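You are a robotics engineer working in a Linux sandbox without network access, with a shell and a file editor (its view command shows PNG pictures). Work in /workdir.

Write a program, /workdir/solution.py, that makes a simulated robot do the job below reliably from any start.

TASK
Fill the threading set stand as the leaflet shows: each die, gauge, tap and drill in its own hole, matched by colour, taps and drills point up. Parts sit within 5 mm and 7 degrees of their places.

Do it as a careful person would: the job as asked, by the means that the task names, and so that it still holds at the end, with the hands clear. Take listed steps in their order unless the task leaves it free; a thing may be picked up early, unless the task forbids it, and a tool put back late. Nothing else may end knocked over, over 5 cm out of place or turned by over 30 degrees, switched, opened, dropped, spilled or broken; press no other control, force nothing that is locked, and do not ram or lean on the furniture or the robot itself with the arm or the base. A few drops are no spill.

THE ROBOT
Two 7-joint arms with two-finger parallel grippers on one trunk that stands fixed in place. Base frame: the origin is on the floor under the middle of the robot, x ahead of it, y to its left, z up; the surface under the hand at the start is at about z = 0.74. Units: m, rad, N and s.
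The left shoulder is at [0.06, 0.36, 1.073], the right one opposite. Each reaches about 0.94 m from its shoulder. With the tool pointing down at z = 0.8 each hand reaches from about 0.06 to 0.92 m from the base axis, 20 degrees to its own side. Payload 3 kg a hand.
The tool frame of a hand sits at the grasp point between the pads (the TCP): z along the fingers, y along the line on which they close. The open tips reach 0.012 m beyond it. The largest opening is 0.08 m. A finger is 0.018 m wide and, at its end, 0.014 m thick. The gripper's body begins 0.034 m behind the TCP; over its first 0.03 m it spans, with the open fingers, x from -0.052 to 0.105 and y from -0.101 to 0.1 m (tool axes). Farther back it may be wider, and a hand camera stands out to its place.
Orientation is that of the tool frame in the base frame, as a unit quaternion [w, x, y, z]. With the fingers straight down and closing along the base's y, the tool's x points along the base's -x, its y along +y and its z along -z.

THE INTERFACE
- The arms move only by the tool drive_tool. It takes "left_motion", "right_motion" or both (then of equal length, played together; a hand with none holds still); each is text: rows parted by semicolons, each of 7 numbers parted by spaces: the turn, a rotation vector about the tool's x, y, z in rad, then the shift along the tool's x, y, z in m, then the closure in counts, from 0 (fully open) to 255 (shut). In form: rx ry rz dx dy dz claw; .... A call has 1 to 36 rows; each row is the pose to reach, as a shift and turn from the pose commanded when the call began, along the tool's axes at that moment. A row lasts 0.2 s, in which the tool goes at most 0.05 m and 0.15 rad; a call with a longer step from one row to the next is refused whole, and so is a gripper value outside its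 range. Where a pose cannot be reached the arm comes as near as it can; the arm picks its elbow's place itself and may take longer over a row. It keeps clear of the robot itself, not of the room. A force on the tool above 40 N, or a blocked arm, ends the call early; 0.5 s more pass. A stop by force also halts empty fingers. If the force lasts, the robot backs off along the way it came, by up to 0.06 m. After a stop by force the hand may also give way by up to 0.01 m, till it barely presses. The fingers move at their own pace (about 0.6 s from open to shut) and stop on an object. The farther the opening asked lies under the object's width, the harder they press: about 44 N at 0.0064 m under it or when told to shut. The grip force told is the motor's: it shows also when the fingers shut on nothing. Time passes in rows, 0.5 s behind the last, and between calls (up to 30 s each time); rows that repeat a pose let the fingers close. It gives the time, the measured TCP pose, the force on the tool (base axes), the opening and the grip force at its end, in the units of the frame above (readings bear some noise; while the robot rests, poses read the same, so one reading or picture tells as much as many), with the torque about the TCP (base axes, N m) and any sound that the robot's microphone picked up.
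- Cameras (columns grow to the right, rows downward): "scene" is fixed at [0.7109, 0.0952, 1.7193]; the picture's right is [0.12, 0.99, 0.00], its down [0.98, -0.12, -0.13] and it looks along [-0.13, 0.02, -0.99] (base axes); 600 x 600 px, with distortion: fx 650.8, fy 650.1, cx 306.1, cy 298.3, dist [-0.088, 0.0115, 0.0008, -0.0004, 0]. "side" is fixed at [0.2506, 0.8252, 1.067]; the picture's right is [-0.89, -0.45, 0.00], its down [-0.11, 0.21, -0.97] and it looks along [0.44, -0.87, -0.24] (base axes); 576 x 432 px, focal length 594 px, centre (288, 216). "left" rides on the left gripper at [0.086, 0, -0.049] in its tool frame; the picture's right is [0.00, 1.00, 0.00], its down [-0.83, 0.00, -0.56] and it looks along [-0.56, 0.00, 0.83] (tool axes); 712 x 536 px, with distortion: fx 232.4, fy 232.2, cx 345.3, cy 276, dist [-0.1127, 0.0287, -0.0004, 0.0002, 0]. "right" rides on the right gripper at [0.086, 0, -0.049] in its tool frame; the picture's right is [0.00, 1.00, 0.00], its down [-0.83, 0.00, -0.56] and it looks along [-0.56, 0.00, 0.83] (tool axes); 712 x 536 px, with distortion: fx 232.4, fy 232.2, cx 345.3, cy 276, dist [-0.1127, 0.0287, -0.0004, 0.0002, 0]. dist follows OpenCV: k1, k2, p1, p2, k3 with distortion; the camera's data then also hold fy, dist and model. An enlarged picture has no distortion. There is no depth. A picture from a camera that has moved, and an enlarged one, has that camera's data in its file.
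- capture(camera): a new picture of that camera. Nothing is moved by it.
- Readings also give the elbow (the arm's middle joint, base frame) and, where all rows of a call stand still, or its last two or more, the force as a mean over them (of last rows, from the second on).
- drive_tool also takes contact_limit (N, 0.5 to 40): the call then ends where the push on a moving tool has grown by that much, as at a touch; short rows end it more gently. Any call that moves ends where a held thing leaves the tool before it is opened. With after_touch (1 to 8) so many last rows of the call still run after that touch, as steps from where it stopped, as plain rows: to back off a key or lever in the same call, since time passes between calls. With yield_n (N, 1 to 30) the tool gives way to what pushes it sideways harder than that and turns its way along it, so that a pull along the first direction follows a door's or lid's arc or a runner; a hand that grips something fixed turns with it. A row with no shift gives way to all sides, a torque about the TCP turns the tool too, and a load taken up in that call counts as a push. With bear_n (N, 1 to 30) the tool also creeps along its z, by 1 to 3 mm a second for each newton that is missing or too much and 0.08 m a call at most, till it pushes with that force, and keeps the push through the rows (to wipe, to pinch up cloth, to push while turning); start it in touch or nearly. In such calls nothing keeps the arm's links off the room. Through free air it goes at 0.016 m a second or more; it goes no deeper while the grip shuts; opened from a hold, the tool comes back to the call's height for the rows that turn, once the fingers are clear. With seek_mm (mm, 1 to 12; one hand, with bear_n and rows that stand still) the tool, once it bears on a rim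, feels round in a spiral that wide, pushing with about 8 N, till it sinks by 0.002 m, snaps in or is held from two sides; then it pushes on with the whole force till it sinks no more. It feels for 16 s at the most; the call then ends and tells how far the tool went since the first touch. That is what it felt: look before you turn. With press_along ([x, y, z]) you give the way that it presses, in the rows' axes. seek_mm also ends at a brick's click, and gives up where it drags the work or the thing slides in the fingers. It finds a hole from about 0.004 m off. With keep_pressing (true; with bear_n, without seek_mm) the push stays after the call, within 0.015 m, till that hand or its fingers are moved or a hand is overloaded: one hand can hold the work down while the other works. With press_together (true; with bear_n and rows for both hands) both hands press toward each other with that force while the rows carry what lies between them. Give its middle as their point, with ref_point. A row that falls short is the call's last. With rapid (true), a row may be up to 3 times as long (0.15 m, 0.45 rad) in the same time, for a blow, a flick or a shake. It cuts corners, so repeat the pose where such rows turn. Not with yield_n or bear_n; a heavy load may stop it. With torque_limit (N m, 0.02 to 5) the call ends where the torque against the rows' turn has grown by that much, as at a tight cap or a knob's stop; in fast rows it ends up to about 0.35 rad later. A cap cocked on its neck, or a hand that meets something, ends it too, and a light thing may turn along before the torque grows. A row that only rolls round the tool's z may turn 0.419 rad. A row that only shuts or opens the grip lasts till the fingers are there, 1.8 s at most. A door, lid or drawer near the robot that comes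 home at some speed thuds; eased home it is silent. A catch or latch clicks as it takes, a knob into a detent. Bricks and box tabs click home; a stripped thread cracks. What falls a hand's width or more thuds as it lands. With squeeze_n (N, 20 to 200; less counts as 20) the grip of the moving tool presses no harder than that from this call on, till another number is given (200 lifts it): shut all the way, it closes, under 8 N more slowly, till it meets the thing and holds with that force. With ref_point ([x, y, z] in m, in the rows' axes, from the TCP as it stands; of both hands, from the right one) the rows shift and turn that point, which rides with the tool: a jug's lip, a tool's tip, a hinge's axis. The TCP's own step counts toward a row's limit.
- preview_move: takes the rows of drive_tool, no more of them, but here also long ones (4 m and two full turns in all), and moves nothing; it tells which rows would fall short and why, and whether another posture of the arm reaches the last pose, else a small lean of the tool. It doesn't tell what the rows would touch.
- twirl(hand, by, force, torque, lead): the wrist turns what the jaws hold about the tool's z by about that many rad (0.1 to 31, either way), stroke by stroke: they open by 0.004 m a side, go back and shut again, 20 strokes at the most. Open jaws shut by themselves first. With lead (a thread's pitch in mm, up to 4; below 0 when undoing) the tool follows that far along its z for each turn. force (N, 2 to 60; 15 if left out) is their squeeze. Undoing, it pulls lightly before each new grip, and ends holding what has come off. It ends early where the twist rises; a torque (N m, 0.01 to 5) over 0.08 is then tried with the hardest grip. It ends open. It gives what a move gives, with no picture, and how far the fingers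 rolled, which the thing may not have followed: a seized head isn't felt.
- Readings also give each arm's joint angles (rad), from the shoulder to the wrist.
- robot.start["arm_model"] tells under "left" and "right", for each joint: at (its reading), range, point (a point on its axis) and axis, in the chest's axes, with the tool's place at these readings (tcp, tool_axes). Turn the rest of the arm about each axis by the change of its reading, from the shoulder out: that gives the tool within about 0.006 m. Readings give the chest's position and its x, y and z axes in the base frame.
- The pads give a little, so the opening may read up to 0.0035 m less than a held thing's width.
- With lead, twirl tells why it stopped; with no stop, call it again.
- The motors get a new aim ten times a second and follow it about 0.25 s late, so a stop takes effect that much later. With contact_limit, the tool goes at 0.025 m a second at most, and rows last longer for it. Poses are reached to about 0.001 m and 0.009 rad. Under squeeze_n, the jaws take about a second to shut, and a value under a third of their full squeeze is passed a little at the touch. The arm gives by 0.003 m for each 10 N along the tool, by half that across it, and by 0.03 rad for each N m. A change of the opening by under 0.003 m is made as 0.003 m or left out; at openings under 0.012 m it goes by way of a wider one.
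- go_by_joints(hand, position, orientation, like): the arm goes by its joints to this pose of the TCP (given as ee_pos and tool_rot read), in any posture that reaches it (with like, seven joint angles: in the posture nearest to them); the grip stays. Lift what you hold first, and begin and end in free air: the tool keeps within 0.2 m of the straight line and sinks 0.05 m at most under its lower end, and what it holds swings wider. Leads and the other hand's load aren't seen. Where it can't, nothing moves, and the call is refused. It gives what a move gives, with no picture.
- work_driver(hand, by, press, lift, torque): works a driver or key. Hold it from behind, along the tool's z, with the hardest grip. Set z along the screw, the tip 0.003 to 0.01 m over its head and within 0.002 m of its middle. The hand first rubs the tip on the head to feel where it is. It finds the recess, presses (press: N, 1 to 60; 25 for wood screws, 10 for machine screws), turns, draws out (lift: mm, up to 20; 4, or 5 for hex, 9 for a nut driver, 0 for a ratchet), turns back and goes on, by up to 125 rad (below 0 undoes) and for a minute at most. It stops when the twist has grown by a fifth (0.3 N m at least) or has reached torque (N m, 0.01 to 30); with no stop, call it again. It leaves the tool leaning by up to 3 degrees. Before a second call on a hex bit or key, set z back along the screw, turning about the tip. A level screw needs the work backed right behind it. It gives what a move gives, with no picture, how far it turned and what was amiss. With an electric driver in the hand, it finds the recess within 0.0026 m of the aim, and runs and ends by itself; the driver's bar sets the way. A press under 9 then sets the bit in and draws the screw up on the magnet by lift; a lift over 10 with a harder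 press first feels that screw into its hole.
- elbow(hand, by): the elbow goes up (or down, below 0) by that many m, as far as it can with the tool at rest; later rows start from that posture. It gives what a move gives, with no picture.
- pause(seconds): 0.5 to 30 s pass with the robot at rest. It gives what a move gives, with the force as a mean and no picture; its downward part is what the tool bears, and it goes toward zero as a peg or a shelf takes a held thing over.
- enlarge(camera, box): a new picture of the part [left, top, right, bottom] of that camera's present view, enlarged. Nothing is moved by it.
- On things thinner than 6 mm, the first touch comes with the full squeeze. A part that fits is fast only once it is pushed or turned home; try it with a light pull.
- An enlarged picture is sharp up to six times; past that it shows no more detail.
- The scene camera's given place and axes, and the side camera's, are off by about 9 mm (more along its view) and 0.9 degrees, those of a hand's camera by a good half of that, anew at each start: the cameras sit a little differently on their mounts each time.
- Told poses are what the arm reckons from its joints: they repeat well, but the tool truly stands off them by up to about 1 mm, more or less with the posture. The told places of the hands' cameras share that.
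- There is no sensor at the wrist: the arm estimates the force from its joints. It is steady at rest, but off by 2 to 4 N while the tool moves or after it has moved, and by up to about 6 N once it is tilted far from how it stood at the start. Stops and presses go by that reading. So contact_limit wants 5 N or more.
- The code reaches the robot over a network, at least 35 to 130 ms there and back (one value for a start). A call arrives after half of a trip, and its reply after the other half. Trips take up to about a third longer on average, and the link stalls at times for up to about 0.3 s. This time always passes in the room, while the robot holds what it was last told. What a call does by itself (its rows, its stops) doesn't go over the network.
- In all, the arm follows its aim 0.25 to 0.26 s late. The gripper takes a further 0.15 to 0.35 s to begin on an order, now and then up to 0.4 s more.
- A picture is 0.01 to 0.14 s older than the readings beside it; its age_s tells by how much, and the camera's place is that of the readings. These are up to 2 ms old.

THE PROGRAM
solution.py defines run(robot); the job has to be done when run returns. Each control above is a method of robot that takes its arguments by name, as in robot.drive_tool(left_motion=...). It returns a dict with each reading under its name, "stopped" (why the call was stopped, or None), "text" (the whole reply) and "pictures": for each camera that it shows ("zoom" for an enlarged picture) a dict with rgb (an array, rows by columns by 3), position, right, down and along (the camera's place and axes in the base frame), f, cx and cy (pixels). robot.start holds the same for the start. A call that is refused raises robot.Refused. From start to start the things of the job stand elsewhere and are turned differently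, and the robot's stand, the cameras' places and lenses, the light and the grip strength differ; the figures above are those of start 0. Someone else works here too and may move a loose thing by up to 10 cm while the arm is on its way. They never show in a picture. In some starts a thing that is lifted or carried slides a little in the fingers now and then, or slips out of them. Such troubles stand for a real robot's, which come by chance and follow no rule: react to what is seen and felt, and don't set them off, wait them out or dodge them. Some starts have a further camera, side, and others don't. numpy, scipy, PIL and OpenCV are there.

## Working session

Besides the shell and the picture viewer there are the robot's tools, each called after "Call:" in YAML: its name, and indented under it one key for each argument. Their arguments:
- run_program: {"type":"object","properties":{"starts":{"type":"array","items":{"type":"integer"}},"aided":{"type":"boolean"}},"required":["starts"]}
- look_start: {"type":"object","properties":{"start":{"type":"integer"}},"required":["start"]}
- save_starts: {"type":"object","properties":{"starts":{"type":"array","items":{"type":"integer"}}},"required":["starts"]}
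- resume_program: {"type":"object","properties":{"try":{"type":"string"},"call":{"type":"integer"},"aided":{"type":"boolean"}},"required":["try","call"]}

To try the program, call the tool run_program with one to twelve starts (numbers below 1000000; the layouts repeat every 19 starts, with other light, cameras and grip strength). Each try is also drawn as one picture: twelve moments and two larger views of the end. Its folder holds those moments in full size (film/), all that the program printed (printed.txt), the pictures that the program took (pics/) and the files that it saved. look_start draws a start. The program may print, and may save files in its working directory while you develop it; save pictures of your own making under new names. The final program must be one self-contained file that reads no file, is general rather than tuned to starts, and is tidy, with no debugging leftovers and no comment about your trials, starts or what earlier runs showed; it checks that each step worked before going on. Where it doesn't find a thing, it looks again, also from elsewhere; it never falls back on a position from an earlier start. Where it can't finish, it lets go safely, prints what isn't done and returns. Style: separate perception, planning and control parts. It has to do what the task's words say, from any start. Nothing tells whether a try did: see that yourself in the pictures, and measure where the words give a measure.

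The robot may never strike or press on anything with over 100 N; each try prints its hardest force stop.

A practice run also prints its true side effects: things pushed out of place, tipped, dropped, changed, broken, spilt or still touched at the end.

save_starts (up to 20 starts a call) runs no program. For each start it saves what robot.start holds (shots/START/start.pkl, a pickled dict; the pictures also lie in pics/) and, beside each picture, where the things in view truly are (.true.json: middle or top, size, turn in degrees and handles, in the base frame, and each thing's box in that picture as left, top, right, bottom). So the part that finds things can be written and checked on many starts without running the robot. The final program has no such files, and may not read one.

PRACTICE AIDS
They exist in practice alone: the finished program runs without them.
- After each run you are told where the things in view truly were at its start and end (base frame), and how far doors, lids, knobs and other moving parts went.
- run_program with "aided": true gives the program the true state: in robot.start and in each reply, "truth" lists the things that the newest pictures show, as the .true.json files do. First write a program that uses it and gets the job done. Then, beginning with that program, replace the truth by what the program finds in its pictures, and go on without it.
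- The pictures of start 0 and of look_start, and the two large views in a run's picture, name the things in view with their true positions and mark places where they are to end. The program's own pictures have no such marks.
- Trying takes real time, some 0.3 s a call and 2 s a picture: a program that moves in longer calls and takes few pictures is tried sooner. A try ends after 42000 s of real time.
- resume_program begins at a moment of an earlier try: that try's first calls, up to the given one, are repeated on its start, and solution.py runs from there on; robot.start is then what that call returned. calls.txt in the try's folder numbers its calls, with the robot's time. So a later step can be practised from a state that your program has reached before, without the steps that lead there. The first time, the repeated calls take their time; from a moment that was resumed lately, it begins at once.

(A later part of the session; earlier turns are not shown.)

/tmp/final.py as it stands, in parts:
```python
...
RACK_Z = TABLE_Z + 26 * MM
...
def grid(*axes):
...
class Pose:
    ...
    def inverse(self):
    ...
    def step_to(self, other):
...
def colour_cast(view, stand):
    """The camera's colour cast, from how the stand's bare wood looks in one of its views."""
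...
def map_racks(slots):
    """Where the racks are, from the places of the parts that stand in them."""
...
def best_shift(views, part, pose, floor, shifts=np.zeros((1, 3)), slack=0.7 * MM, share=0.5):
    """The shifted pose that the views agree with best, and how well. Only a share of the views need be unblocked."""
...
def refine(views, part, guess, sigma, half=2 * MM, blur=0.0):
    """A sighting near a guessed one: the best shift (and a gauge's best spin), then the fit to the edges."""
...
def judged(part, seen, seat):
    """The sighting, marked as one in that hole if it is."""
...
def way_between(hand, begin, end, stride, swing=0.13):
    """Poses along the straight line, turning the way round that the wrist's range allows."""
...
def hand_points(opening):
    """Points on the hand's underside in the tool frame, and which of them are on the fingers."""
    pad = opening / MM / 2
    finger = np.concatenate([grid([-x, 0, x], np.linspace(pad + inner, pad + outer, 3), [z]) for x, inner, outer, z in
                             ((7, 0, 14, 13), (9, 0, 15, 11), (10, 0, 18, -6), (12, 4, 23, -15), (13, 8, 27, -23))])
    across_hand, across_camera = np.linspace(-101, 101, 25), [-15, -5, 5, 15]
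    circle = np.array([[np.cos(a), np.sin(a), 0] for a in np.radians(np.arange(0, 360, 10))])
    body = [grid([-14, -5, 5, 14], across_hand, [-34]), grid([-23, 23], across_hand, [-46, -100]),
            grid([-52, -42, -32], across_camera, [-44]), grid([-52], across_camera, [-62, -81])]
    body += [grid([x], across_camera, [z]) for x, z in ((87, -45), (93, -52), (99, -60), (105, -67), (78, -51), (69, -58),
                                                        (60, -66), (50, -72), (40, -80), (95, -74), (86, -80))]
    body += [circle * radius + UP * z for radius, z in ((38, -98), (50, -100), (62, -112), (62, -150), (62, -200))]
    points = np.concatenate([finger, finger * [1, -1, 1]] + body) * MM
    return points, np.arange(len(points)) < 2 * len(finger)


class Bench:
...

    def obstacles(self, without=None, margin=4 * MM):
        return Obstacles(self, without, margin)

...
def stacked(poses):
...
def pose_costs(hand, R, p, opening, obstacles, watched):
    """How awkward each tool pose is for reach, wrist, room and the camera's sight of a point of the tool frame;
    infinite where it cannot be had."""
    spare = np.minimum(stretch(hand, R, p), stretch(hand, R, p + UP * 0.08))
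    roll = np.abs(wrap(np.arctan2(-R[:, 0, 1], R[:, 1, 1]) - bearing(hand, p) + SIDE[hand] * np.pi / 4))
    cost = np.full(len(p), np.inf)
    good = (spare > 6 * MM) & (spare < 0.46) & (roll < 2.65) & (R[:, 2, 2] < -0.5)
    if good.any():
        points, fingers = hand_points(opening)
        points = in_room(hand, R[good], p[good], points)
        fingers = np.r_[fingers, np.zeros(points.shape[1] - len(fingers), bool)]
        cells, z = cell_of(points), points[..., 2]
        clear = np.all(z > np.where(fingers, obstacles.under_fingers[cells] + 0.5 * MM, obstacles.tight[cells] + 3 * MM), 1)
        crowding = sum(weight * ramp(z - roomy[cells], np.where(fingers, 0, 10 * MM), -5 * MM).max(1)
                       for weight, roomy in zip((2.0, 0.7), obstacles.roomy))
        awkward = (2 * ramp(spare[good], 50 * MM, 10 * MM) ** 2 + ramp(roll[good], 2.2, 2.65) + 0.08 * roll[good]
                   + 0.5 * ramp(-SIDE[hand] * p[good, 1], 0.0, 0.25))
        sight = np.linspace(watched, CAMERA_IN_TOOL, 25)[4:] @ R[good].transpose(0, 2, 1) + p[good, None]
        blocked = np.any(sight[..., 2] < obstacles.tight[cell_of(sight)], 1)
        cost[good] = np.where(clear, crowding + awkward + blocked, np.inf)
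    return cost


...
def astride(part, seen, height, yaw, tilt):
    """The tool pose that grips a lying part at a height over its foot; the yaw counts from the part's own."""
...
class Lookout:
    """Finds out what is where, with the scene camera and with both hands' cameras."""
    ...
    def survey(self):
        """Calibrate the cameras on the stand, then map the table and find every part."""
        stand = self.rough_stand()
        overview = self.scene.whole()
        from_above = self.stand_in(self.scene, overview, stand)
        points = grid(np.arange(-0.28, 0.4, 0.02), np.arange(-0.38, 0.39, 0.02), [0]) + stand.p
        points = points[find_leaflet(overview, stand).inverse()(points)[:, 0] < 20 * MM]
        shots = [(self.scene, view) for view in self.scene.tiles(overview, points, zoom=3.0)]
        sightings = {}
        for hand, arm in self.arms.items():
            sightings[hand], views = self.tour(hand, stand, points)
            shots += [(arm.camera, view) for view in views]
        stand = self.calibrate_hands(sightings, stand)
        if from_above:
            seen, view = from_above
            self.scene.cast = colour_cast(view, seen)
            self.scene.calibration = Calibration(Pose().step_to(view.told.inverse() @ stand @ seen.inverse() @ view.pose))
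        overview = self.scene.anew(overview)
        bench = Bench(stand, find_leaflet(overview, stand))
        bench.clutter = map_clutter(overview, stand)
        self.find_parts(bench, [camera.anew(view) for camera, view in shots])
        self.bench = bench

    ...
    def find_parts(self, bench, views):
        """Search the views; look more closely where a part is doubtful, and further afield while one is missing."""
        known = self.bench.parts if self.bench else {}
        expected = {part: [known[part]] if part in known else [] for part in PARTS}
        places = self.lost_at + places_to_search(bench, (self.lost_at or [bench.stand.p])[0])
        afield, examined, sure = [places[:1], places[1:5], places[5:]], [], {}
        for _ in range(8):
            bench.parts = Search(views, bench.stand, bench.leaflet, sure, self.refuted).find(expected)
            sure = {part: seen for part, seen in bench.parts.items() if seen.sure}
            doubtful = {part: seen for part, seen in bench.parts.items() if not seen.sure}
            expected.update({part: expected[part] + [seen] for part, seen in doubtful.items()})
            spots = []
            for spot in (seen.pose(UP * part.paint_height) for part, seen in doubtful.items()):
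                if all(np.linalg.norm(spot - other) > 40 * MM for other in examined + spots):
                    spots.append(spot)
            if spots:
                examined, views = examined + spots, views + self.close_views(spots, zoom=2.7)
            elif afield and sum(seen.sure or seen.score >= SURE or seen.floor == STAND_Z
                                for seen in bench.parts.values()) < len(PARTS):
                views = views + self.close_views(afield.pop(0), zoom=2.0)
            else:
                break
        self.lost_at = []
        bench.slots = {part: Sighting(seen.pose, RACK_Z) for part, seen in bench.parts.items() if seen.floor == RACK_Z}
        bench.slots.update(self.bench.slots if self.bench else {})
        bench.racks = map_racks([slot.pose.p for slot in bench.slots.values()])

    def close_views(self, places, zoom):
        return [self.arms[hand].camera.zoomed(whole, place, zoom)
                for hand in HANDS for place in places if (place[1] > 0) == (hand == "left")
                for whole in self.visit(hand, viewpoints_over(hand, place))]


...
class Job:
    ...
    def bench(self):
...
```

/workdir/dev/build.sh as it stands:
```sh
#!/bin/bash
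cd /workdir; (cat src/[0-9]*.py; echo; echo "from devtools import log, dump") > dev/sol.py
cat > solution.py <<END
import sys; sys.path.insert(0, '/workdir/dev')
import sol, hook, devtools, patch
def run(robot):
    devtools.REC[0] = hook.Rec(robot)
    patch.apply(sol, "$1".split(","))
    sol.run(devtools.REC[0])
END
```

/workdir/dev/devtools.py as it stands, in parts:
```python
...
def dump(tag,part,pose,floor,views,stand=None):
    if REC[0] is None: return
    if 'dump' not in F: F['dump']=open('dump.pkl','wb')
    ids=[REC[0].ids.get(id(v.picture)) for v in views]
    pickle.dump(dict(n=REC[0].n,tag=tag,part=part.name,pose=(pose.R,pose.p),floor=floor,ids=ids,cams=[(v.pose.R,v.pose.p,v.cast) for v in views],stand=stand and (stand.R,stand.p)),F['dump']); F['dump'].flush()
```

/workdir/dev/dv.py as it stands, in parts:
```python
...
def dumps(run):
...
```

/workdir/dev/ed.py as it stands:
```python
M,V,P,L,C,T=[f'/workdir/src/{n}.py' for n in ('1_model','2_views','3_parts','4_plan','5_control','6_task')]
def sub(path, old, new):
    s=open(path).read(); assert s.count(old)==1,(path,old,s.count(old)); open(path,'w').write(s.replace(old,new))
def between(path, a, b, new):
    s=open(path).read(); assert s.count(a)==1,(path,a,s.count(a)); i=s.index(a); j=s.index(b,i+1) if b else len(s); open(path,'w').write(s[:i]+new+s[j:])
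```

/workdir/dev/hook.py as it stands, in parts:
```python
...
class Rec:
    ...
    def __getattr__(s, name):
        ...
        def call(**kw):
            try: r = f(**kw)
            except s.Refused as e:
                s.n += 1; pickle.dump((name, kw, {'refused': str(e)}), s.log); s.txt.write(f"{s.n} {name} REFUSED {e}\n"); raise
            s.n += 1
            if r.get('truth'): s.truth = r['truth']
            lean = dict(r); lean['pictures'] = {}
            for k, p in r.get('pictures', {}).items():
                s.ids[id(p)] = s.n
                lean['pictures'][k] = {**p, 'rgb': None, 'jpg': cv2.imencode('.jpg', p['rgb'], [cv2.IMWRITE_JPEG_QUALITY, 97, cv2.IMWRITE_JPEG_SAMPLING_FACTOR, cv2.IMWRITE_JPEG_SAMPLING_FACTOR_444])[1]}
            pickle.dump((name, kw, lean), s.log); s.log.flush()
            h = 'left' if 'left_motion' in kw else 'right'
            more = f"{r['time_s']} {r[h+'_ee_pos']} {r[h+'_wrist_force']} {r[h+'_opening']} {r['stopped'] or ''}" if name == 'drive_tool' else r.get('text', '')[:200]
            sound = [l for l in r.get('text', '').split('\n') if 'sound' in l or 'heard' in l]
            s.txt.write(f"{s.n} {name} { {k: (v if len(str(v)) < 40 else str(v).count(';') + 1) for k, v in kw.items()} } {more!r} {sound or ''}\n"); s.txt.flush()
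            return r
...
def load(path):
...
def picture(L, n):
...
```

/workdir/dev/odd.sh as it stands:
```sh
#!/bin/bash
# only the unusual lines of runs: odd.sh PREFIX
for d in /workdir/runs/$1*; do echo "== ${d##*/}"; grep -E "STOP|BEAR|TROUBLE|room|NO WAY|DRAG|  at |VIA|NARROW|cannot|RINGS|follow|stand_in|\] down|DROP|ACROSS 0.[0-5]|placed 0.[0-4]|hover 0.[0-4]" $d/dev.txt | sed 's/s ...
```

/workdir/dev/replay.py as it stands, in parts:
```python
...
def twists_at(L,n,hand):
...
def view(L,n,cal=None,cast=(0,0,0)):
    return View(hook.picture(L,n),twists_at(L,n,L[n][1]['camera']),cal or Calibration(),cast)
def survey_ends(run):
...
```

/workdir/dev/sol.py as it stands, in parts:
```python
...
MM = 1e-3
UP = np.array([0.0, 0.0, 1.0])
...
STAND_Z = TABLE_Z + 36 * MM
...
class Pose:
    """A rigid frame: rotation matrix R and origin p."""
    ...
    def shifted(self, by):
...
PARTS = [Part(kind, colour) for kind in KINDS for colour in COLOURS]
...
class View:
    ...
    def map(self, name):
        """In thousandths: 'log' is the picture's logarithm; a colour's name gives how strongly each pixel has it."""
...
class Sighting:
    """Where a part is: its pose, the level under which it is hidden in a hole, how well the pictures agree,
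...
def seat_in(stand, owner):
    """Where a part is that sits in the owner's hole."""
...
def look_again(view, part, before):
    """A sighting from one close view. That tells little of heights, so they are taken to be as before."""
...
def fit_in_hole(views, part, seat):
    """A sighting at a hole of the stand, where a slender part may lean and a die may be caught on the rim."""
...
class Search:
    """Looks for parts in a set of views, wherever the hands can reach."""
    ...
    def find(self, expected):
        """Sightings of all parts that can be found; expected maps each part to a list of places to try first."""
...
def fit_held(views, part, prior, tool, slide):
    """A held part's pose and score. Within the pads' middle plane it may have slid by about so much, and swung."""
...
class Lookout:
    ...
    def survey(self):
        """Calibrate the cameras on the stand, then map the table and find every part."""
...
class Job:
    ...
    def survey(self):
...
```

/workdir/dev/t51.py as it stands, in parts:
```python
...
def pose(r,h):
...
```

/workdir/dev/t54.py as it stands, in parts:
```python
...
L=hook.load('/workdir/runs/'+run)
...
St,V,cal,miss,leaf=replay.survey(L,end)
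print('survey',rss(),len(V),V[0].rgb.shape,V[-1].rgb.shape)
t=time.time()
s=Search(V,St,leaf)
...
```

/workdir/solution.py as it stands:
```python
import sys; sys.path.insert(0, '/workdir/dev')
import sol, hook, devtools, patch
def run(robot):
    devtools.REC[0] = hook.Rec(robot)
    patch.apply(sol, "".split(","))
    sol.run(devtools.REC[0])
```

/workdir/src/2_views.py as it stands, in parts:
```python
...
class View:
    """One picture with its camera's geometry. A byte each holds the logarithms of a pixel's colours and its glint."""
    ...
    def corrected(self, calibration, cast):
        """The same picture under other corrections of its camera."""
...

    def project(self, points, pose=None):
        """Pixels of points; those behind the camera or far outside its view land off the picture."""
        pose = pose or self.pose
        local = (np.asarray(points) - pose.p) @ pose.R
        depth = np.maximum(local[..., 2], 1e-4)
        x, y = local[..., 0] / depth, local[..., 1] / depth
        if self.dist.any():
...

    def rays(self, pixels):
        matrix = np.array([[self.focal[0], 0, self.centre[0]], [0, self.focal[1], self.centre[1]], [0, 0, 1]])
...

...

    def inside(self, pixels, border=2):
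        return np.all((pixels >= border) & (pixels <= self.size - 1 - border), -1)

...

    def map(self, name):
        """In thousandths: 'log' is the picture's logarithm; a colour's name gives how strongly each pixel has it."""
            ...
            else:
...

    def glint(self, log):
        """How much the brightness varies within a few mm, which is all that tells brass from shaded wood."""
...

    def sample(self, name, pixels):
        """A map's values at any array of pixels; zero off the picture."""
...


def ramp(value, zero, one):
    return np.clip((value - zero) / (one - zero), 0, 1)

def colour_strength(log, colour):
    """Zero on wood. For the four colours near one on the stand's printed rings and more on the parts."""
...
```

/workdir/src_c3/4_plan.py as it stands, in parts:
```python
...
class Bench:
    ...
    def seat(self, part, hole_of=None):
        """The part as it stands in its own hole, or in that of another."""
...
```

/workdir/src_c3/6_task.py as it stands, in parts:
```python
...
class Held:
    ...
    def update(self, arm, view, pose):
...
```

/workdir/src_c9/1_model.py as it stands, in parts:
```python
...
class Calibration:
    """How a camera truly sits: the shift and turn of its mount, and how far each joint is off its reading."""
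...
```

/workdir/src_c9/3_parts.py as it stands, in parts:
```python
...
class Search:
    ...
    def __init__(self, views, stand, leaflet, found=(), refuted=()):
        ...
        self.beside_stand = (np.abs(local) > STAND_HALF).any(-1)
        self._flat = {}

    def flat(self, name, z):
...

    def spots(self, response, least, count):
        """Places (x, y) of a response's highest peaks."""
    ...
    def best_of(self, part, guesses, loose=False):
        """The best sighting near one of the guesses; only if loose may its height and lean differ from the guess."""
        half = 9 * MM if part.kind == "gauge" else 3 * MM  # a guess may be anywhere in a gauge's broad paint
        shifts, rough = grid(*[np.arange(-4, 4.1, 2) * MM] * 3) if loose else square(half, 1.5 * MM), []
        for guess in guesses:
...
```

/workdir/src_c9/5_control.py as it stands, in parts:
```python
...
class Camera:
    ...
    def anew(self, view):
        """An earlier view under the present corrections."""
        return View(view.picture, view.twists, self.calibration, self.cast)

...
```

```bash
cd /workdir/dev && python3 - <<'E'
from ed import *
between(V,'    def project(self, points, pose=None):','        depth = np.maximum','''    def project(self, points):
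        """Pixels of points; those behind the camera or far outside its view land off the picture."""
        local = (np.asarray(points) - self.pose.p) @ self.pose.R
''')
between(V,'    def rays(self, pixels):','    def inside(','')
between(V,'    def map(self, name):','    def glint(','')
between(V,'    def sample(self, name, pixels):','def ramp(','''    def decode(self, name, stored):
        """Stored pixels as 'log', the logarithms of red, green and blue, or as the strength of a named colour."""
        log = stored[..., :3] / np.float32(self.LEVELS) - self.cast
        if name == "log":
            return log
        return colour_strength(log, name) * (stored[..., 3] / np.float32(self.LEVELS) if name == "brass" else 1)

    def sample(self, name, pixels):
        """The same at any array of places in the picture; zero off it."""
        flat = np.clip(pixels, -9, 9999).reshape(-1, 2)
        count, width = len(flat), 1024
        padded = np.zeros(((count // width + 1) * width, 2), np.float32)
        padded[:count] = flat
        stored = cv2.remap(self.image, padded.reshape(-1, width, 2), None, cv2.INTER_LINEAR).reshape(-1, 4)[:count]
        values = self.decode(name, stored)
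        values[~self.inside(flat, border=0)] = 0
        return values.reshape(pixels.shape[:-1] + values.shape[1:])


''')
between(P,'        self._flat = {}\n','    def spots(','''
    def flat(self, colour, z):
        """A colour's mean strength over the views that show it sharply enough, laid flat at height z."""
        total, count = np.zeros((2, len(self.xs), len(self.ys)), np.float32)
        rows, columns = (np.arange(len(steps), dtype=np.float32) for steps in (self.xs, self.ys))
        for view in self.views:
            origin = np.array([self.xs[0], self.ys[0], z]) - view.pose.p
            lens = np.array([[view.focal[0], 0, view.centre[0]], [0, view.focal[1], view.centre[1]], [0, 0, 1]])
            matrix = np.float32(lens @ view.pose.R.T @ np.column_stack([[0, self.STEP, 0], [self.STEP, 0, 0], origin]))
            laid = cv2.warpPerspective(view.image, matrix, total.shape[::-1],
                                       flags=cv2.INTER_NEAREST | cv2.WARP_INVERSE_MAP)
            depth = matrix[2, 0] * columns + (matrix[2, 1] * rows + matrix[2, 2])[:, None]
            shows = (laid[..., 1] > 0) & (depth > 0) & (depth < view.focal[0] * MM)
            total[shows] += np.minimum(view.decode(colour, laid[shows]), 2)
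            count += shows
        return total / np.maximum(count, 2)

''')
sub(C,'return View(view.picture, view.twists, self.calibration, self.cast)','return view.corrected(self.calibration, self.cast)')
sub('/workdir/dev/devtools.py','ids=[REC[0].ids.get(id(v.picture)) for v in views]','ids=[v.number for v in views]')
sub('/workdir/dev/hook.py','s.ids[id(p)] = s.n','p["n"] = s.n')
sub('/workdir/dev/replay.py','''    return View(hook.picture(L,n),twists_at(L,n,L[n][1]['camera']),cal or Calibration(),cast)''','''    return View({**hook.picture(L,n),'n':n},twists_at(L,n,L[n][1]['camera']),cal or Calibration(),cast)''')
E
grep -n "project([^()]*, *[a-z]*)" ../src/*.py; bash build.sh; sed -i 's/,len(V),V\[0\].rgb.shape,V\[-1\].rgb.shape/,len(V)/; s/,len(s._flat).*$/)/' t54.py; python3 t54.py 027_start117;  python3 t54.py 027_start114; cat dv.py endview.py
```

```text
../src/2_views.py:31:    def project(self, points):
import (95, 105)
log (105, 105)
survey (217, 236) 41
search (212, 237) 26.562445402145386 16
import (95, 105)
log (172, 172)
survey (269, 306) 46
search (270, 306) 17.81037735939026 16
"""View dumps: dv.py RUN n1 n2 ..."""
import sys,pickle,hook
from sol import *
from mont import mont
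np.set_printoptions(precision=2, suppress=True, linewidth=200)
BY={p.name:p for p in PARTS}
def dumps(run):
    out=[]
    with open(f'/workdir/runs/{run}/dump.pkl','rb') as f:
        while True:
            try: out.append(pickle.load(f))
            except EOFError: return out
def vws(L,d):
    out=[]
    for n,(R,p,cast) in zip(d['ids'],d['cams']):
        v=View(hook.picture(L,n),np.zeros((7,6)),Calibration(),cast); v.pose=Pose(R,p); out.append(v)
    return out
def draw(v,part,pose,floor=0,img=None,stand=None):
    img=v.rgb[:,:,::-1].copy() if img is None else img
    f,o=in_sight(v,part,pose,floor); px,n,_=across(v,pose,o)
    for p,k in zip(px,o[3]): cv2.circle(img,tuple(np.int32(np.clip(p,-999,9999)*16)),12,(255,0,255) if k==MARK else (255,255,0),-1,cv2.LINE_AA,4)
    if stand:
        a=np.radians(np.arange(0,360,10)); c=np.c_[np.cos(a),np.sin(a),0*a]
        for q in PARTS:
            for p in v.project(stand(q.hole+q.ring_radius*c)): cv2.circle(img,tuple(np.int32(np.clip(p,-999,9999)*16)),10,(0,0,0),-1,cv2.LINE_AA,4)
    return img
if __name__=='__main__':
    run=sys.argv[1]; L=hook.load('/workdir/runs/'+run); ims=[]; labs=[]
    for d in dumps(run):
        if d['n'] in map(int,sys.argv[2:]):
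            V=vws(L,d)
            for v in V[-2:] if d['tag']=='work' else V:
                ims.append(draw(v,BY[d['part']],Pose(*d['pose']),d['floor'],stand=d['stand'] and Pose(*d['stand']))); labs.append(f"{d['n']} {d['tag']}")
    mont(ims,'/workdir/v/a.png',3 if len(ims)>4 else 2,640 if len(ims)>4 else None,labs)
"""endview.py RUN... : the last scene zoom of the stand, from the last survey"""
from rb import *
from mont import mont
ims=[]
for run in sys.argv[1:]:
    L=hook.load('/workdir/runs/'+run); n=[n for n in range(len(L)) if L[n][0]=='capture' and L[n][1]['camera']=='scene'][-1]
    v=view(L,n); b=unpack(pickle.load(open(sorted(__import__('glob').glob(f'/workdir/runs/{run}/bench_*.pkl'),key=lambda f:int(f.split('_')[-1][:-4]))[-1],'rb')))
    c=v.project(b.stand.p).astype(int); im=np.pad(v.rgb[:,:,::-1],((200,200),(200,200),(0,0)))[c[1]+200-190:c[1]+200+190,c[0]+200-190:c[0]+200+190]
    ims.append(cv2.resize(im,(760,760),interpolation=cv2.INTER_CUBIC)); del L
mont(ims,'/workdir/v/a.png',2,None,sys.argv[1:])
```

```bash
cd /workdir/dev && cat > t55.py <<'E'
import sys,importlib,pickle,time
which=sys.argv[1]
if which=='old': sys.modules['sol']=importlib.import_module('sol_old')
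import hook,replay,dv
from sol import *
out={}
for run in sys.argv[2:]:
    L=hook.load('/workdir/runs/'+run); t=time.time()
    for k,end in enumerate(replay.survey_ends(run)):
        try: St,V,cal,miss,leaf=replay.survey(L,end)
        except Exception as e: print('skip',run,end,repr(e)[:60]); continue
        exp={p:[] if k==0 else [seat_in(St,p)] for p in PARTS}
        f=Search(V,St,leaf).find(exp)
        out[run,'stand',end]=(St.p,St.yaw,miss,leaf.p)
        for p in PARTS: out[run,'survey',end,p.name]=(f[p].pose(UP*p.paint_height),f[p].pose.axis,f[p].score,f[p].hole_of is p) if p in f else None
        del V
    for d in dv.dumps(run)[::2]:
        if None in d['ids']: continue
        V=dv.vws(L,d); p=dv.BY[d['part']]; pose=Pose(*d['pose'])
        if d['tag']=='look': s=look_again(V[0],p,Sighting(pose.shifted([.001,-.0007,0]),d['floor'])); r=(s.pose,s.score)
        elif d['tag']=='placed':
            s=fit_in_hole(V,p,Sighting(Pose(p=pose.p),STAND_Z,hole_of=p)); r=(s.pose,s.score)
        elif d['tag']=='work' and d['floor']==0:
            tool=Pose(np.column_stack([np.cross(V[0].pose.R[:,0],UP),V[0].pose.R[:,0],-UP]),pose(UP*p.length*.8))
            r=fit_held(V[1:],p,pose,tool,.3*MM)
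        else: continue
        out[run,d['tag'],d['n'],p.name]=(r[0].p,r[0].axis,r[1],None)
    print(run,round(time.time()-t),flush=True); del L
    pickle.dump(out,open(f'/tmp/cmp_{which}.pkl','wb'))
E
R="027_start114 027_start115 027_start116 027_start117 027_start118 027_start119 027_start120 027_start125 027_start132 026_start108 026_start110 025_start103"
sed -i 's/for d in dv.dumps(run)\[::2\]:/for d in (dv.dumps(run)[::2] if __import__("os").path.exists(f"\/workdir\/runs\/{run}\/dump.pkl") else []):/' t55.py
export OMP_NUM_THREADS=1 OPENBLAS_NUM_THREADS=1; (python3 t55.py old $R > o1.txt 2>&1 & python3 t55.py new $R > o2.txt 2>&1; wait); cat o1.txt o2.txt
```

```text
027_start114 28
027_start115 22
027_start116 23
027_start117 19
027_start118 21
027_start119 21
027_start120 33
027_start125 12
027_start132 22
026_start108 20
026_start110 30
025_start103 21
027_start114 33
027_start115 27
027_start116 28
027_start117 24
027_start118 24
027_start119 26
027_start120 41
027_start125 16
027_start132 34
026_start108 25
026_start110 31
025_start103 28
```

```bash
cd /workdir/dev && cat > t56.py <<'E'
import pickle,numpy as np,collections
np.set_printoptions(precision=3,suppress=True,linewidth=200)
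a,b=(pickle.load(open(f'/tmp/cmp_{w}.pkl','rb')) for w in ('old','new'))
print(len(a),len(b))
G=collections.defaultdict(list)
for k in a:
    x,y=a[k],b.get(k)
    if k[1]=='stand': G['stand',''].append([np.linalg.norm(x[0]-y[0])*1e3,abs(x[1]-y[1]),(y[2]-x[2])*1e3,np.linalg.norm(x[3]-y[3])*1e3]); continue
    if x is None or y is None:
        print(k,x and x[2],y and y[2]); continue
    d=np.linalg.norm(x[0]-y[0])*1e3
    if d>.6 or abs(x[2]-y[2])>.05 or x[3]!=y[3]: print(k,round(d,2),round(x[2],2),round(y[2],2),x[3],y[3])
    G[k[1],k[3].split()[1]].append([d,np.linalg.norm(x[1]-y[1]),y[2]-x[2],y[2]])
for g,v in sorted(G.items()):
    v=np.array(v); print(g,len(v),'median',np.median(v,0),'max',v.max(0),'min',v.min(0)[2:])
E
python3 t56.py
```

```text
903 903
('027_start114', 'placed', 440, 'blue tap') 0.67 0.71 0.74 None None
('027_start118', 'placed', 574, 'green drill') 0.88 0.59 0.58 None None
('027_start132', 'placed', 386, 'yellow tap') 0.67 0.71 0.72 None None
('026_start110', 'survey', 79, 'green tap') 3.57 0.53 0.62 False False
('026_start110', 'placed', 513, 'green drill') 0.96 0.75 0.77 None None
('025_start103', 'survey', 80, 'green tap') 3.83 0.71 0.59 False False
('look', 'die') 20 median [0.014 0.    0.    0.949] max [0.025 0.    0.002 0.953] min [-0.     0.946]
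('look', 'drill') 20 median [ 0.024  0.    -0.001  0.778] max [0.08  0.001 0.003 0.876] min [-0.011  0.585]
('look', 'gauge') 23 median [0.01  0.    0.    0.986] max [0.036 0.    0.001 0.992] min [-0.003  0.903]
('look', 'tap') 21 median [ 0.013  0.    -0.     0.778] max [0.03  0.    0.005 0.824] min [-0.023  0.583]
('placed', 'die') 20 median [0.01  0.001 0.    0.926] max [0.098 0.002 0.003 0.932] min [-0.003  0.85 ]
('placed', 'drill') 20 median [ 0.037  0.    -0.001  0.773] max [0.957 0.033 0.018 0.831] min [-0.012  0.581]
('placed', 'gauge') 20 median [0.029 0.    0.    0.965] max [0.081 0.002 0.001 0.987] min [-0.003  0.899]
('placed', 'tap') 21 median [ 0.03   0.001 -0.     0.755] max [0.668 0.019 0.023 0.85 ] min [-0.031  0.637]
('stand', '') 24 median [0.072 0.    0.002 0.072] max [0.237 0.001 0.097 0.237] min [-0.049  0.007]
('survey', 'die') 96 median [0.088 0.    0.001 0.912] max [0.25  0.004 0.03  0.948] min [-0.017  0.774]
('survey', 'drill') 96 median [ 0.111  0.    -0.001  0.771] max [0.309 0.038 0.028 0.892] min [-0.023  0.537]
('survey', 'gauge') 96 median [ 0.099  0.    -0.     0.927] max [0.325 0.007 0.008 0.988] min [-0.008  0.64 ]
('survey', 'tap') 96 median [0.105 0.    0.001 0.726] max [3.829 0.011 0.098 0.796] min [-0.112  0.593]
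('work', 'die') 80 median [0.014 0.    0.    0.928] max [0.065 0.002 0.025 0.952] min [-0.005  0.838]
('work', 'drill') 86 median [ 0.012  0.    -0.001  0.764] max [0.258 0.003 0.012 0.863] min [-0.015  0.549]
('work', 'gauge') 80 median [ 0.017  0.    -0.     0.976] max [0.051 0.001 0.002 0.991] min [-0.001  0.891]
('work', 'tap') 84 median [ 0.024  0.    -0.     0.745] max [0.155 0.003 0.026 0.843] min [-0.028  0.608]
```

```bash
cd /workdir/dev && cp /tmp/cmp_new.pkl /tmp/cmp_old.pkl && python3 - <<'E'
from ed import *
sub(P,'''        half = 9 * MM if part.kind == "gauge" else 3 * MM  # a guess may be anywhere in a gauge's broad paint
''','''        half = dict(die=3, gauge=9, tap=6, drill=6)[part.kind] * MM  # a guess may be anywhere in the paint
''')
E
bash build.sh; R="027_start114 027_start115 027_start116 027_start117 027_start118 027_start119 027_start120 027_start125 027_start132 026_start108 026_start110 025_start103"
export OMP_NUM_THREADS=1 OPENBLAS_NUM_THREADS=1; python3 t55.py new $R > o2.txt 2>&1; python3 t56.py | grep -v "work\|look\|placed"; tr '\n' ' ' < o2.txt
```

```text
903 903
('025_start103', 'survey', 80, 'green tap') 3.76 0.59 0.68 False False
('stand', '') 24 median [0. 0. 0. 0.] max [0. 0. 0. 0.] min [0. 0.]
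('survey', 'die') 96 median [0.    0.    0.    0.912] max [0.    0.    0.    0.948] min [0.    0.774]
('survey', 'drill') 96 median [0.    0.    0.    0.771] max [0.032 0.    0.001 0.892] min [-0.     0.537]
('survey', 'gauge') 96 median [0.    0.    0.    0.927] max [0.    0.    0.    0.988] min [0.   0.64]
('survey', 'tap') 96 median [0.    0.    0.    0.726] max [3.758 0.    0.087 0.796] min [-0.007  0.629]
027_start114 31 027_start115 28 027_start116 25 027_start117 21 027_start118 20 027_start119 20 027_start120 39 027_start125 20 027_start132 34 026_start108 22 026_start110 33 025_start103 26 
```

```bash
cd /workdir && bash dev/odd.sh 027 | cut -c1-220; grep -n -B12 -A14 "TROUBLE" runs/027_start120/dev.txt | cut -c1-200
```

```text
== 027_start114
== 027_start115
== 027_start116
== 027_start117
== 027_start118
== 027_start119
== 027_start120
[139 390s] TROUBLE green die it is not seen where it was put
[659 1284s] BEAR None
== 027_start125
== 027_start132
[354 772s] leg yellow tap right 8.4 tilt -10  VIA [ 0.73 -0.13  0.75]
[395 830s] down [1.14 0.24 0.55] [-0.4 -0.5  1.1]
[527 1066s] leg blue drill right 8.3 tilt 20  VIA [ 0.73 -0.13  0.75]
[592 1197s] BEAR  2 (left hand): it sank and bears again, or is held from two sides
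[650 1290s] RINGS 1 0.3
[652 1294s] stand_in left 0
[654 1297s] follow right [-0.37 -0.56  0.    0.    0.    0.07]
10-[102 331s]   off [ 0.01 -0.19 -4.09] lean [4.16 4.22] (0.91 0.91 0.1) 11 -0.1 [ 0.05 -0.06 -5.36]
11-[104 338s] sunk blue die 3.8 of 1.3 [ 1.9 -0.4 -0.9]
12-[109 344s] placed 0.93 [ 0.72 -0.28  0.02 -1.21  1.53]
13-[110 345s] leg green die left 0.8 tilt 0  
14-[113 349s] hover 0.95 [ 1.12  0.12  0.03 -0.72 -1.28  0.  ]
15-[118 358s] grasp 0.0445 0.94 [ 0.35  0.01 -0.17 -2.87 -2.97  0.  ]
16-[123 367s] high (0.92 0.90 0.2) [ 0.1  -0.17 -0.15 -6.36 -6.94 -0.  ]
17-[126 371s]   off [  0.01   0.24 -12.12] lean [7.43 4.07] (0.91 0.91 0.1) 16 -0.4 [ 0.12 -0.08 -5.  ]
18-[129 375s]   off [ 0.02  0.28 -6.9 ] lean [5.81 2.  ] (0.92 0.92 0.0) 15 -0.4 [ 0.02 -0.04 -2.71]
19-[132 379s]   off [-0.1   0.33 -3.66] lean [6.73 2.28] (0.93 0.93 0.1) 15 -0.5 [ 0.05 -0.05 -3.3 ]
20-[134 384s] sunk green die 4.6 of 3.5 [2.6 0.5 0.2]
21-[139 390s] placed 0.88 [  0.05   1.98   2.51  56.11 -53.4 ]
22:[139 390s] TROUBLE green die it is not seen where it was put
23-[215 476s] mount left 4 [-5.95 -0.06  5.53  2.21 -3.42 13.68] [ 1.28  1.1  -2.74 -0.68  1.1   1.61 -1.44] 0.12 [672.29  23.54 776.6 ] 1.5407
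24-[215 476s] mount right 4 [ 1.78 -4.4  -1.44  1.71 -3.18  1.28] [-0.52  3.01  1.64 -2.47  1.31  1.32  0.4 ] 0.12 [672.29  23.54 776.6 ] 1.5407
25-[215 479s] found 0.86 0.90* 0.94 0.87* 0.98 0.93 0.95 0.95 0.78 0.80 0.77 0.70 0.85 0.82 0.84 0.89
26-[216 481s] leg yellow die right 0.0 tilt 0  
27-[219 486s] hover 0.95 [ 0.31 -0.26  0.1   0.42 -0.47  0.  ]
28-[224 494s] grasp 0.0238 0.91 [-0.21  0.1   0.05  1.39 -2.17 -0.  ]
29-[229 503s] high (0.90 0.91 0.0) [ 0.05  0.01  0.04  3.77 -7.03 -0.  ]
30-[232 509s]   off [ -0.25  -1.06 -12.03] lean [-4.79  1.85] (0.91 0.92 0.2) 11 0.1 [ 0.13  0.15 -7.2 ]
31-[235 514s]   off [ 0.02 -0.08 -7.27] lean [-4.16  3.34] (0.91 0.91 0.1) 11 -0.2 [ 0.08  0.1  -7.76]
32-[238 518s]   off [-0.06 -0.05 -3.34] lean [-4.98  2.51] (0.92 0.92 0.1) 11 -0.1 [ 0.09  0.11 -7.94]
33-[240 524s] sunk yellow die 2.8 of 0.8 [-0.6  0.3  2.2]
34-[245 530s] placed 0.93 [0.78 1.06 0.01 2.19 0.33]
35-[248 535s] leg red die left 0.2 tilt 0  
36-[251 540s] hover 0.95 [-0.   -0.58  0.07 -1.12  0.33  0.  ]
```

```bash
cd /workdir/dev && sed -i 's/v=View(hook.picture(L,n),np.zeros((7,6)),Calibration(),cast); v.pose=Pose(R,p);/pic=hook.picture(L,n); v=View(pic,np.zeros((7,6)),Calibration(),cast); v.rgb=pic["rgb"]; v.pose=Pose(R,p);/' dv.py && sed -i 's/np.pad(v.rgb\[/np.pad(hook.picture(L,n)["rgb"][/' endview.py && python3 dv.py 027_start120 139 109 && sed -n 132,140p ../runs/027_start120/replies.txt | cut -c1-250; ls ../runs/027_start120; cat truth.py
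```

```text
132 enlarge {'camera': 'left', 'box': [187, 228, 572, 517]} '1.65 times; it has an f, cx and cy of its own' 
133 drive_tool {'left_motion': 2} '118.3 [0.7276, 0.1075, 0.7965] [1.4, 1.0, -2.4] 0.0445 ' 
134 drive_tool {'left_motion': 15, 'contact_limit': 7} "121.4 [0.7278, 0.1077, 0.7908] [2.6, 0.5, 0.2] 0.0445 stopped in row 11 (left hand): the force on the tool changed by as much as was asked; the commanded pose now lies on the row's line, as far 
135 drive_tool {'left_motion': 2} '122.7 [0.7278, 0.1077, 0.7911] [2.7, 0.9, -1.8] 0.0445 ' 
136 drive_tool {'left_motion': 1} '124.5 [0.7278, 0.1077, 0.7912] [2.7, 0.4, -0.6] 0.0534 ' 
137 drive_tool {'left_motion': 5} '126.3 [0.7273, 0.1082, 0.8316] [2.1, 0.5, -1.1] 0.0534 ' 
138 capture {'camera': 'left'} 'taken' 
139 enlarge {'camera': 'left', 'box': [217, 195, 516, 421]} '2.18 times; it has an f, cx and cy of its own' 
140 drive_tool {'left_motion': 6} '129.2 [0.7273, 0.1082, 0.9543] [2.7, 0.2, -2.1] 0.0534 ' 
bench_215.pkl
bench_77.pkl
bench_799.pkl
calls.txt
dev.txt
dump.pkl
film
film.png
log.pkl
pics
printed.txt
replies.txt
solution.py
import json, glob, numpy as np
COL=['yellow','blue','red','green']
def parse(things):
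    out={}
    for t in things:
        n=t['name']
        if 'stand' in n: out['stand']=t; continue
        if 'gauge' in n:
            L=max(t['size']); out[('gauge',COL[int(np.argmin(abs(np.array([.066,.07,.074,.078])-L)))])]=t; continue
        c=n.split('-')[0]
        if c not in COL: continue
        k='die' if 'die' in n else 'tap' if 'tap' in n else 'drill'
        out[(k,c)]=t
    return out
def layout(i):
    th=[]
    for f in sorted(glob.glob(f'/workdir/shots/{i}/pics/*.true.json')): th+=json.load(open(f))['things']
    o=parse(th)
    if ('drill','green') not in o:
        a,b,c=[np.array(o[k]['centre']) for k in (('drill','yellow'),('tap','blue'),('tap','red'))]
        p=a+b-c; p[2]=0.824
        o[('drill','green')]=dict(centre=list(p),foot_top_z=[0.744,0.904],tilt=0,yaw=o[('drill','yellow')]['yaw'],size=[.014,.014,.16])
    return o
def hole(st,k,c):
    a=np.radians(st['yaw']); x=-0.087+0.058*COL.index(c); y=dict(die=-0.052,gauge=-0.002,tap=0.036,drill=0.073)[k]
    return np.array(st['centre'][:2])+[x*np.cos(a)-y*np.sin(a),x*np.sin(a)+y*np.cos(a)]
```

View /workdir/v/a.png

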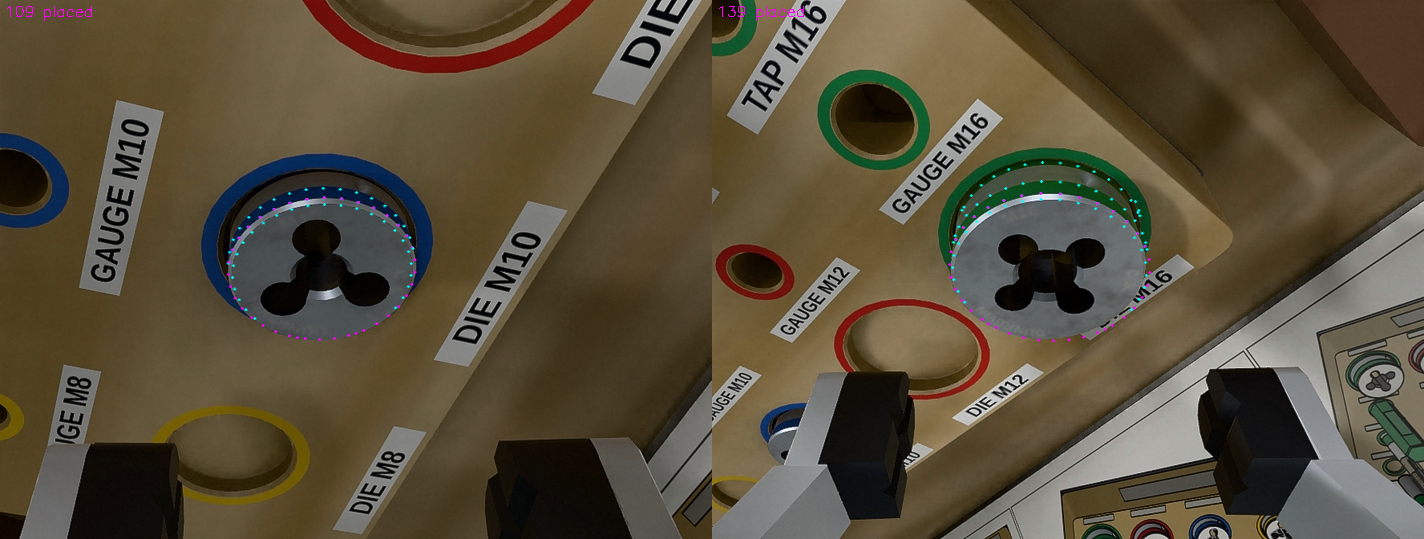

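```bash
cd /workdir && python3 dev/final.py /tmp/f.py; awk 'length>120{print FILENAME": "FNR": "$0}' /tmp/f.py
```

```text
long 756 122 if_straight, if_leaning = (best_shift(views, part, seen.pose
long 1030 122 body += [grid([x], across_camera, [z]) for x, z in ((87, -45
long 1130 124 clear = np.all(z > np.where(fingers, obstacles.under_fingers
long 1355 121 tools = [astride(part, seen, share * part.length, yaw, 0.0) 
long 1431 128 R, p = stacked([begin] + [pose for a, b in zip(corners, corn
long 1786 122 self.scene.calibration = Calibration(Pose().step_to(view.tol
long 1879 122 gripped = refine([view], part, Sighting(prior, seen.floor), 
unused ['_', 'run']
undefined [] lines 2265
/tmp/f.py: 756:     if_straight, if_leaning = (best_shift(views, part, seen.pose, seat.floor, share=1)[1] for seen in (straight, leaning))
/tmp/f.py: 1030:     body += [grid([x], across_camera, [z]) for x, z in ((87, -45), (93, -52), (99, -60), (105, -67), (78, -51), (69, -58),
/tmp/f.py: 1130:         clear = np.all(z > np.where(fingers, obstacles.under_fingers[cells] + 0.5 * MM, obstacles.tight[cells] + 3 * MM), 1)
/tmp/f.py: 1355:         tools = [astride(part, seen, share * part.length, yaw, 0.0) for share in (0.25, 0.5, 0.75) for yaw in (0, np.pi)]
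/tmp/f.py: 1431:         R, p = stacked([begin] + [pose for a, b in zip(corners, corners[1:]) for pose in way_between(hand, a, b, 8 * MM, 0.07)])
/tmp/f.py: 1786:             self.scene.calibration = Calibration(Pose().step_to(view.told.inverse() @ stand @ seen.inverse() @ view.pose))
/tmp/f.py: 1879:         gripped = refine([view], part, Sighting(prior, seen.floor), [1 * MM, 1 * MM, along, lean, lean], 4 * MM, 0.3 * MM)
```

```bash
cd /workdir/dev && python3 - <<'E'
from ed import *
sub(P,'''    if_straight, if_leaning = (best_shift(views, part, seen.pose, seat.floor, share=1)[1] for seen in (straight, leaning))
    return judged(part, leaning if if_leaning > if_straight + 0.015 else straight, seat)
''','''    scores = [best_shift(views, part, seen.pose, seat.floor, share=1)[1] for seen in (straight, leaning)]
    return judged(part, leaning if scores[1] > scores[0] + 0.015 else straight, seat)
''')
between(L,'    body += [grid([x], across_camera, [z])','    body += [circle','''    camera_side = ((87, -45), (93, -52), (99, -60), (105, -67), (78, -51), (69, -58), (60, -66), (50, -72), (40, -80),
                   (95, -74), (86, -80))
    body += [grid([x], across_camera, [z]) for x, z in camera_side]
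''')
sub(L,'''        clear = np.all(z > np.where(fingers, obstacles.under_fingers[cells] + 0.5 * MM, obstacles.tight[cells] + 3 * MM), 1)
''','''        lowest = np.where(fingers, obstacles.under_fingers[cells] + 0.5 * MM, obstacles.tight[cells] + 3 * MM)
''')
sub(L,'np.where(clear, crowding + awkward + blocked, np.inf)','np.where(np.all(z > lowest, 1), crowding + awkward + blocked, np.inf)')
sub(L,'''        tools = [astride(part, seen, share * part.length, yaw, 0.0) for share in (0.25, 0.5, 0.75) for yaw in (0, np.pi)]
''','''        tools = [astride(part, seen, share * part.length, yaw, 0) for share in (0.25, 0.5, 0.75) for yaw in (0, np.pi)]
''')
sub(L,'''        R, p = stacked([begin] + [pose for a, b in zip(corners, corners[1:]) for pose in way_between(hand, a, b, 8 * MM, 0.07)])
''','''        ways = [way_between(hand, a, b, 8 * MM, 0.07) for a, b in zip(corners, corners[1:])]
        R, p = stacked(sum(ways, [begin]))
''')
sub(T,'''            self.scene.cast = colour_cast(view, seen)
            self.scene.calibration = Calibration(Pose().step_to(view.told.inverse() @ stand @ seen.inverse() @ view.pose))
''','''            mount = view.told.inverse() @ stand @ seen.inverse() @ view.pose
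            self.scene.cast, self.scene.calibration = colour_cast(view, seen), Calibration(Pose().step_to(mount))
''')
sub(T,'''        gripped = refine([view], part, Sighting(prior, seen.floor), [1 * MM, 1 * MM, along, lean, lean], 4 * MM, 0.3 * MM)
''','''        gripped = refine([view], part, Sighting(prior, seen.floor), [MM, MM, along, lean, lean], 4 * MM, 0.3 * MM)
''')
between(T,'        bench.slots = {part: Sighting(seen.pose, RACK_Z)','\n    def close_views','''        bench.note_racks(self.bench.slots if self.bench else {})
''')
sub(L,'''    def obstacles(self, without=None''','''    def note_racks(self, earlier):
        """Place the racks by the parts in them. The slots seen earlier still count, unless a rack has moved."""
        self.slots = {part: Sighting(seen.pose, RACK_Z) for part, seen in self.parts.items() if seen.floor == RACK_Z}
        if all(any(np.linalg.norm((slot.pose.p - old.pose.p)[:2]) < 6 * MM for old in earlier.values())
               for part, slot in self.slots.items() if part in earlier and part.kind != "die"):
            self.slots.update(earlier)
        self.racks = map_racks([slot.pose.p for slot in self.slots.values()])

    def obstacles(self, without=None''')
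E
cd ..; python3 dev/final.py /tmp/f.py; bash dev/build.sh; cat >> dev/patch.py <<'E'
    import resource
    park=sol.Lookout.survey
    def measured(self):
        park(self); devtools.log('mem',resource.getrusage(resource.RUSAGE_SELF).ru_maxrss//1024)
    sol.Lookout.survey=measured
E
cat dev/odd.sh; for s in 136 144 139 140 141; do echo -n "$s:$((s%19)) "; done
```

```text
unused ['_', 'run']
undefined [] lines 2273
#!/bin/bash
# only the unusual lines of runs: odd.sh PREFIX
for d in /workdir/runs/$1*; do echo "== ${d##*/}"; grep -E "STOP|BEAR|TROUBLE|room|NO WAY|DRAG|  at |VIA|NARROW|cannot|RINGS|follow|stand_in|\] down|DROP|ACROSS 0.[0-5]|placed 0.[0-4]|hover 0.[0-4]" $d/dev.txt | sed 's/stopped in row//; s/(the readings.*//; s/; the commanded.*//' | cut -c1-${2:-140}; done
136:3 144:11 139:6 140:7 141:8 
```

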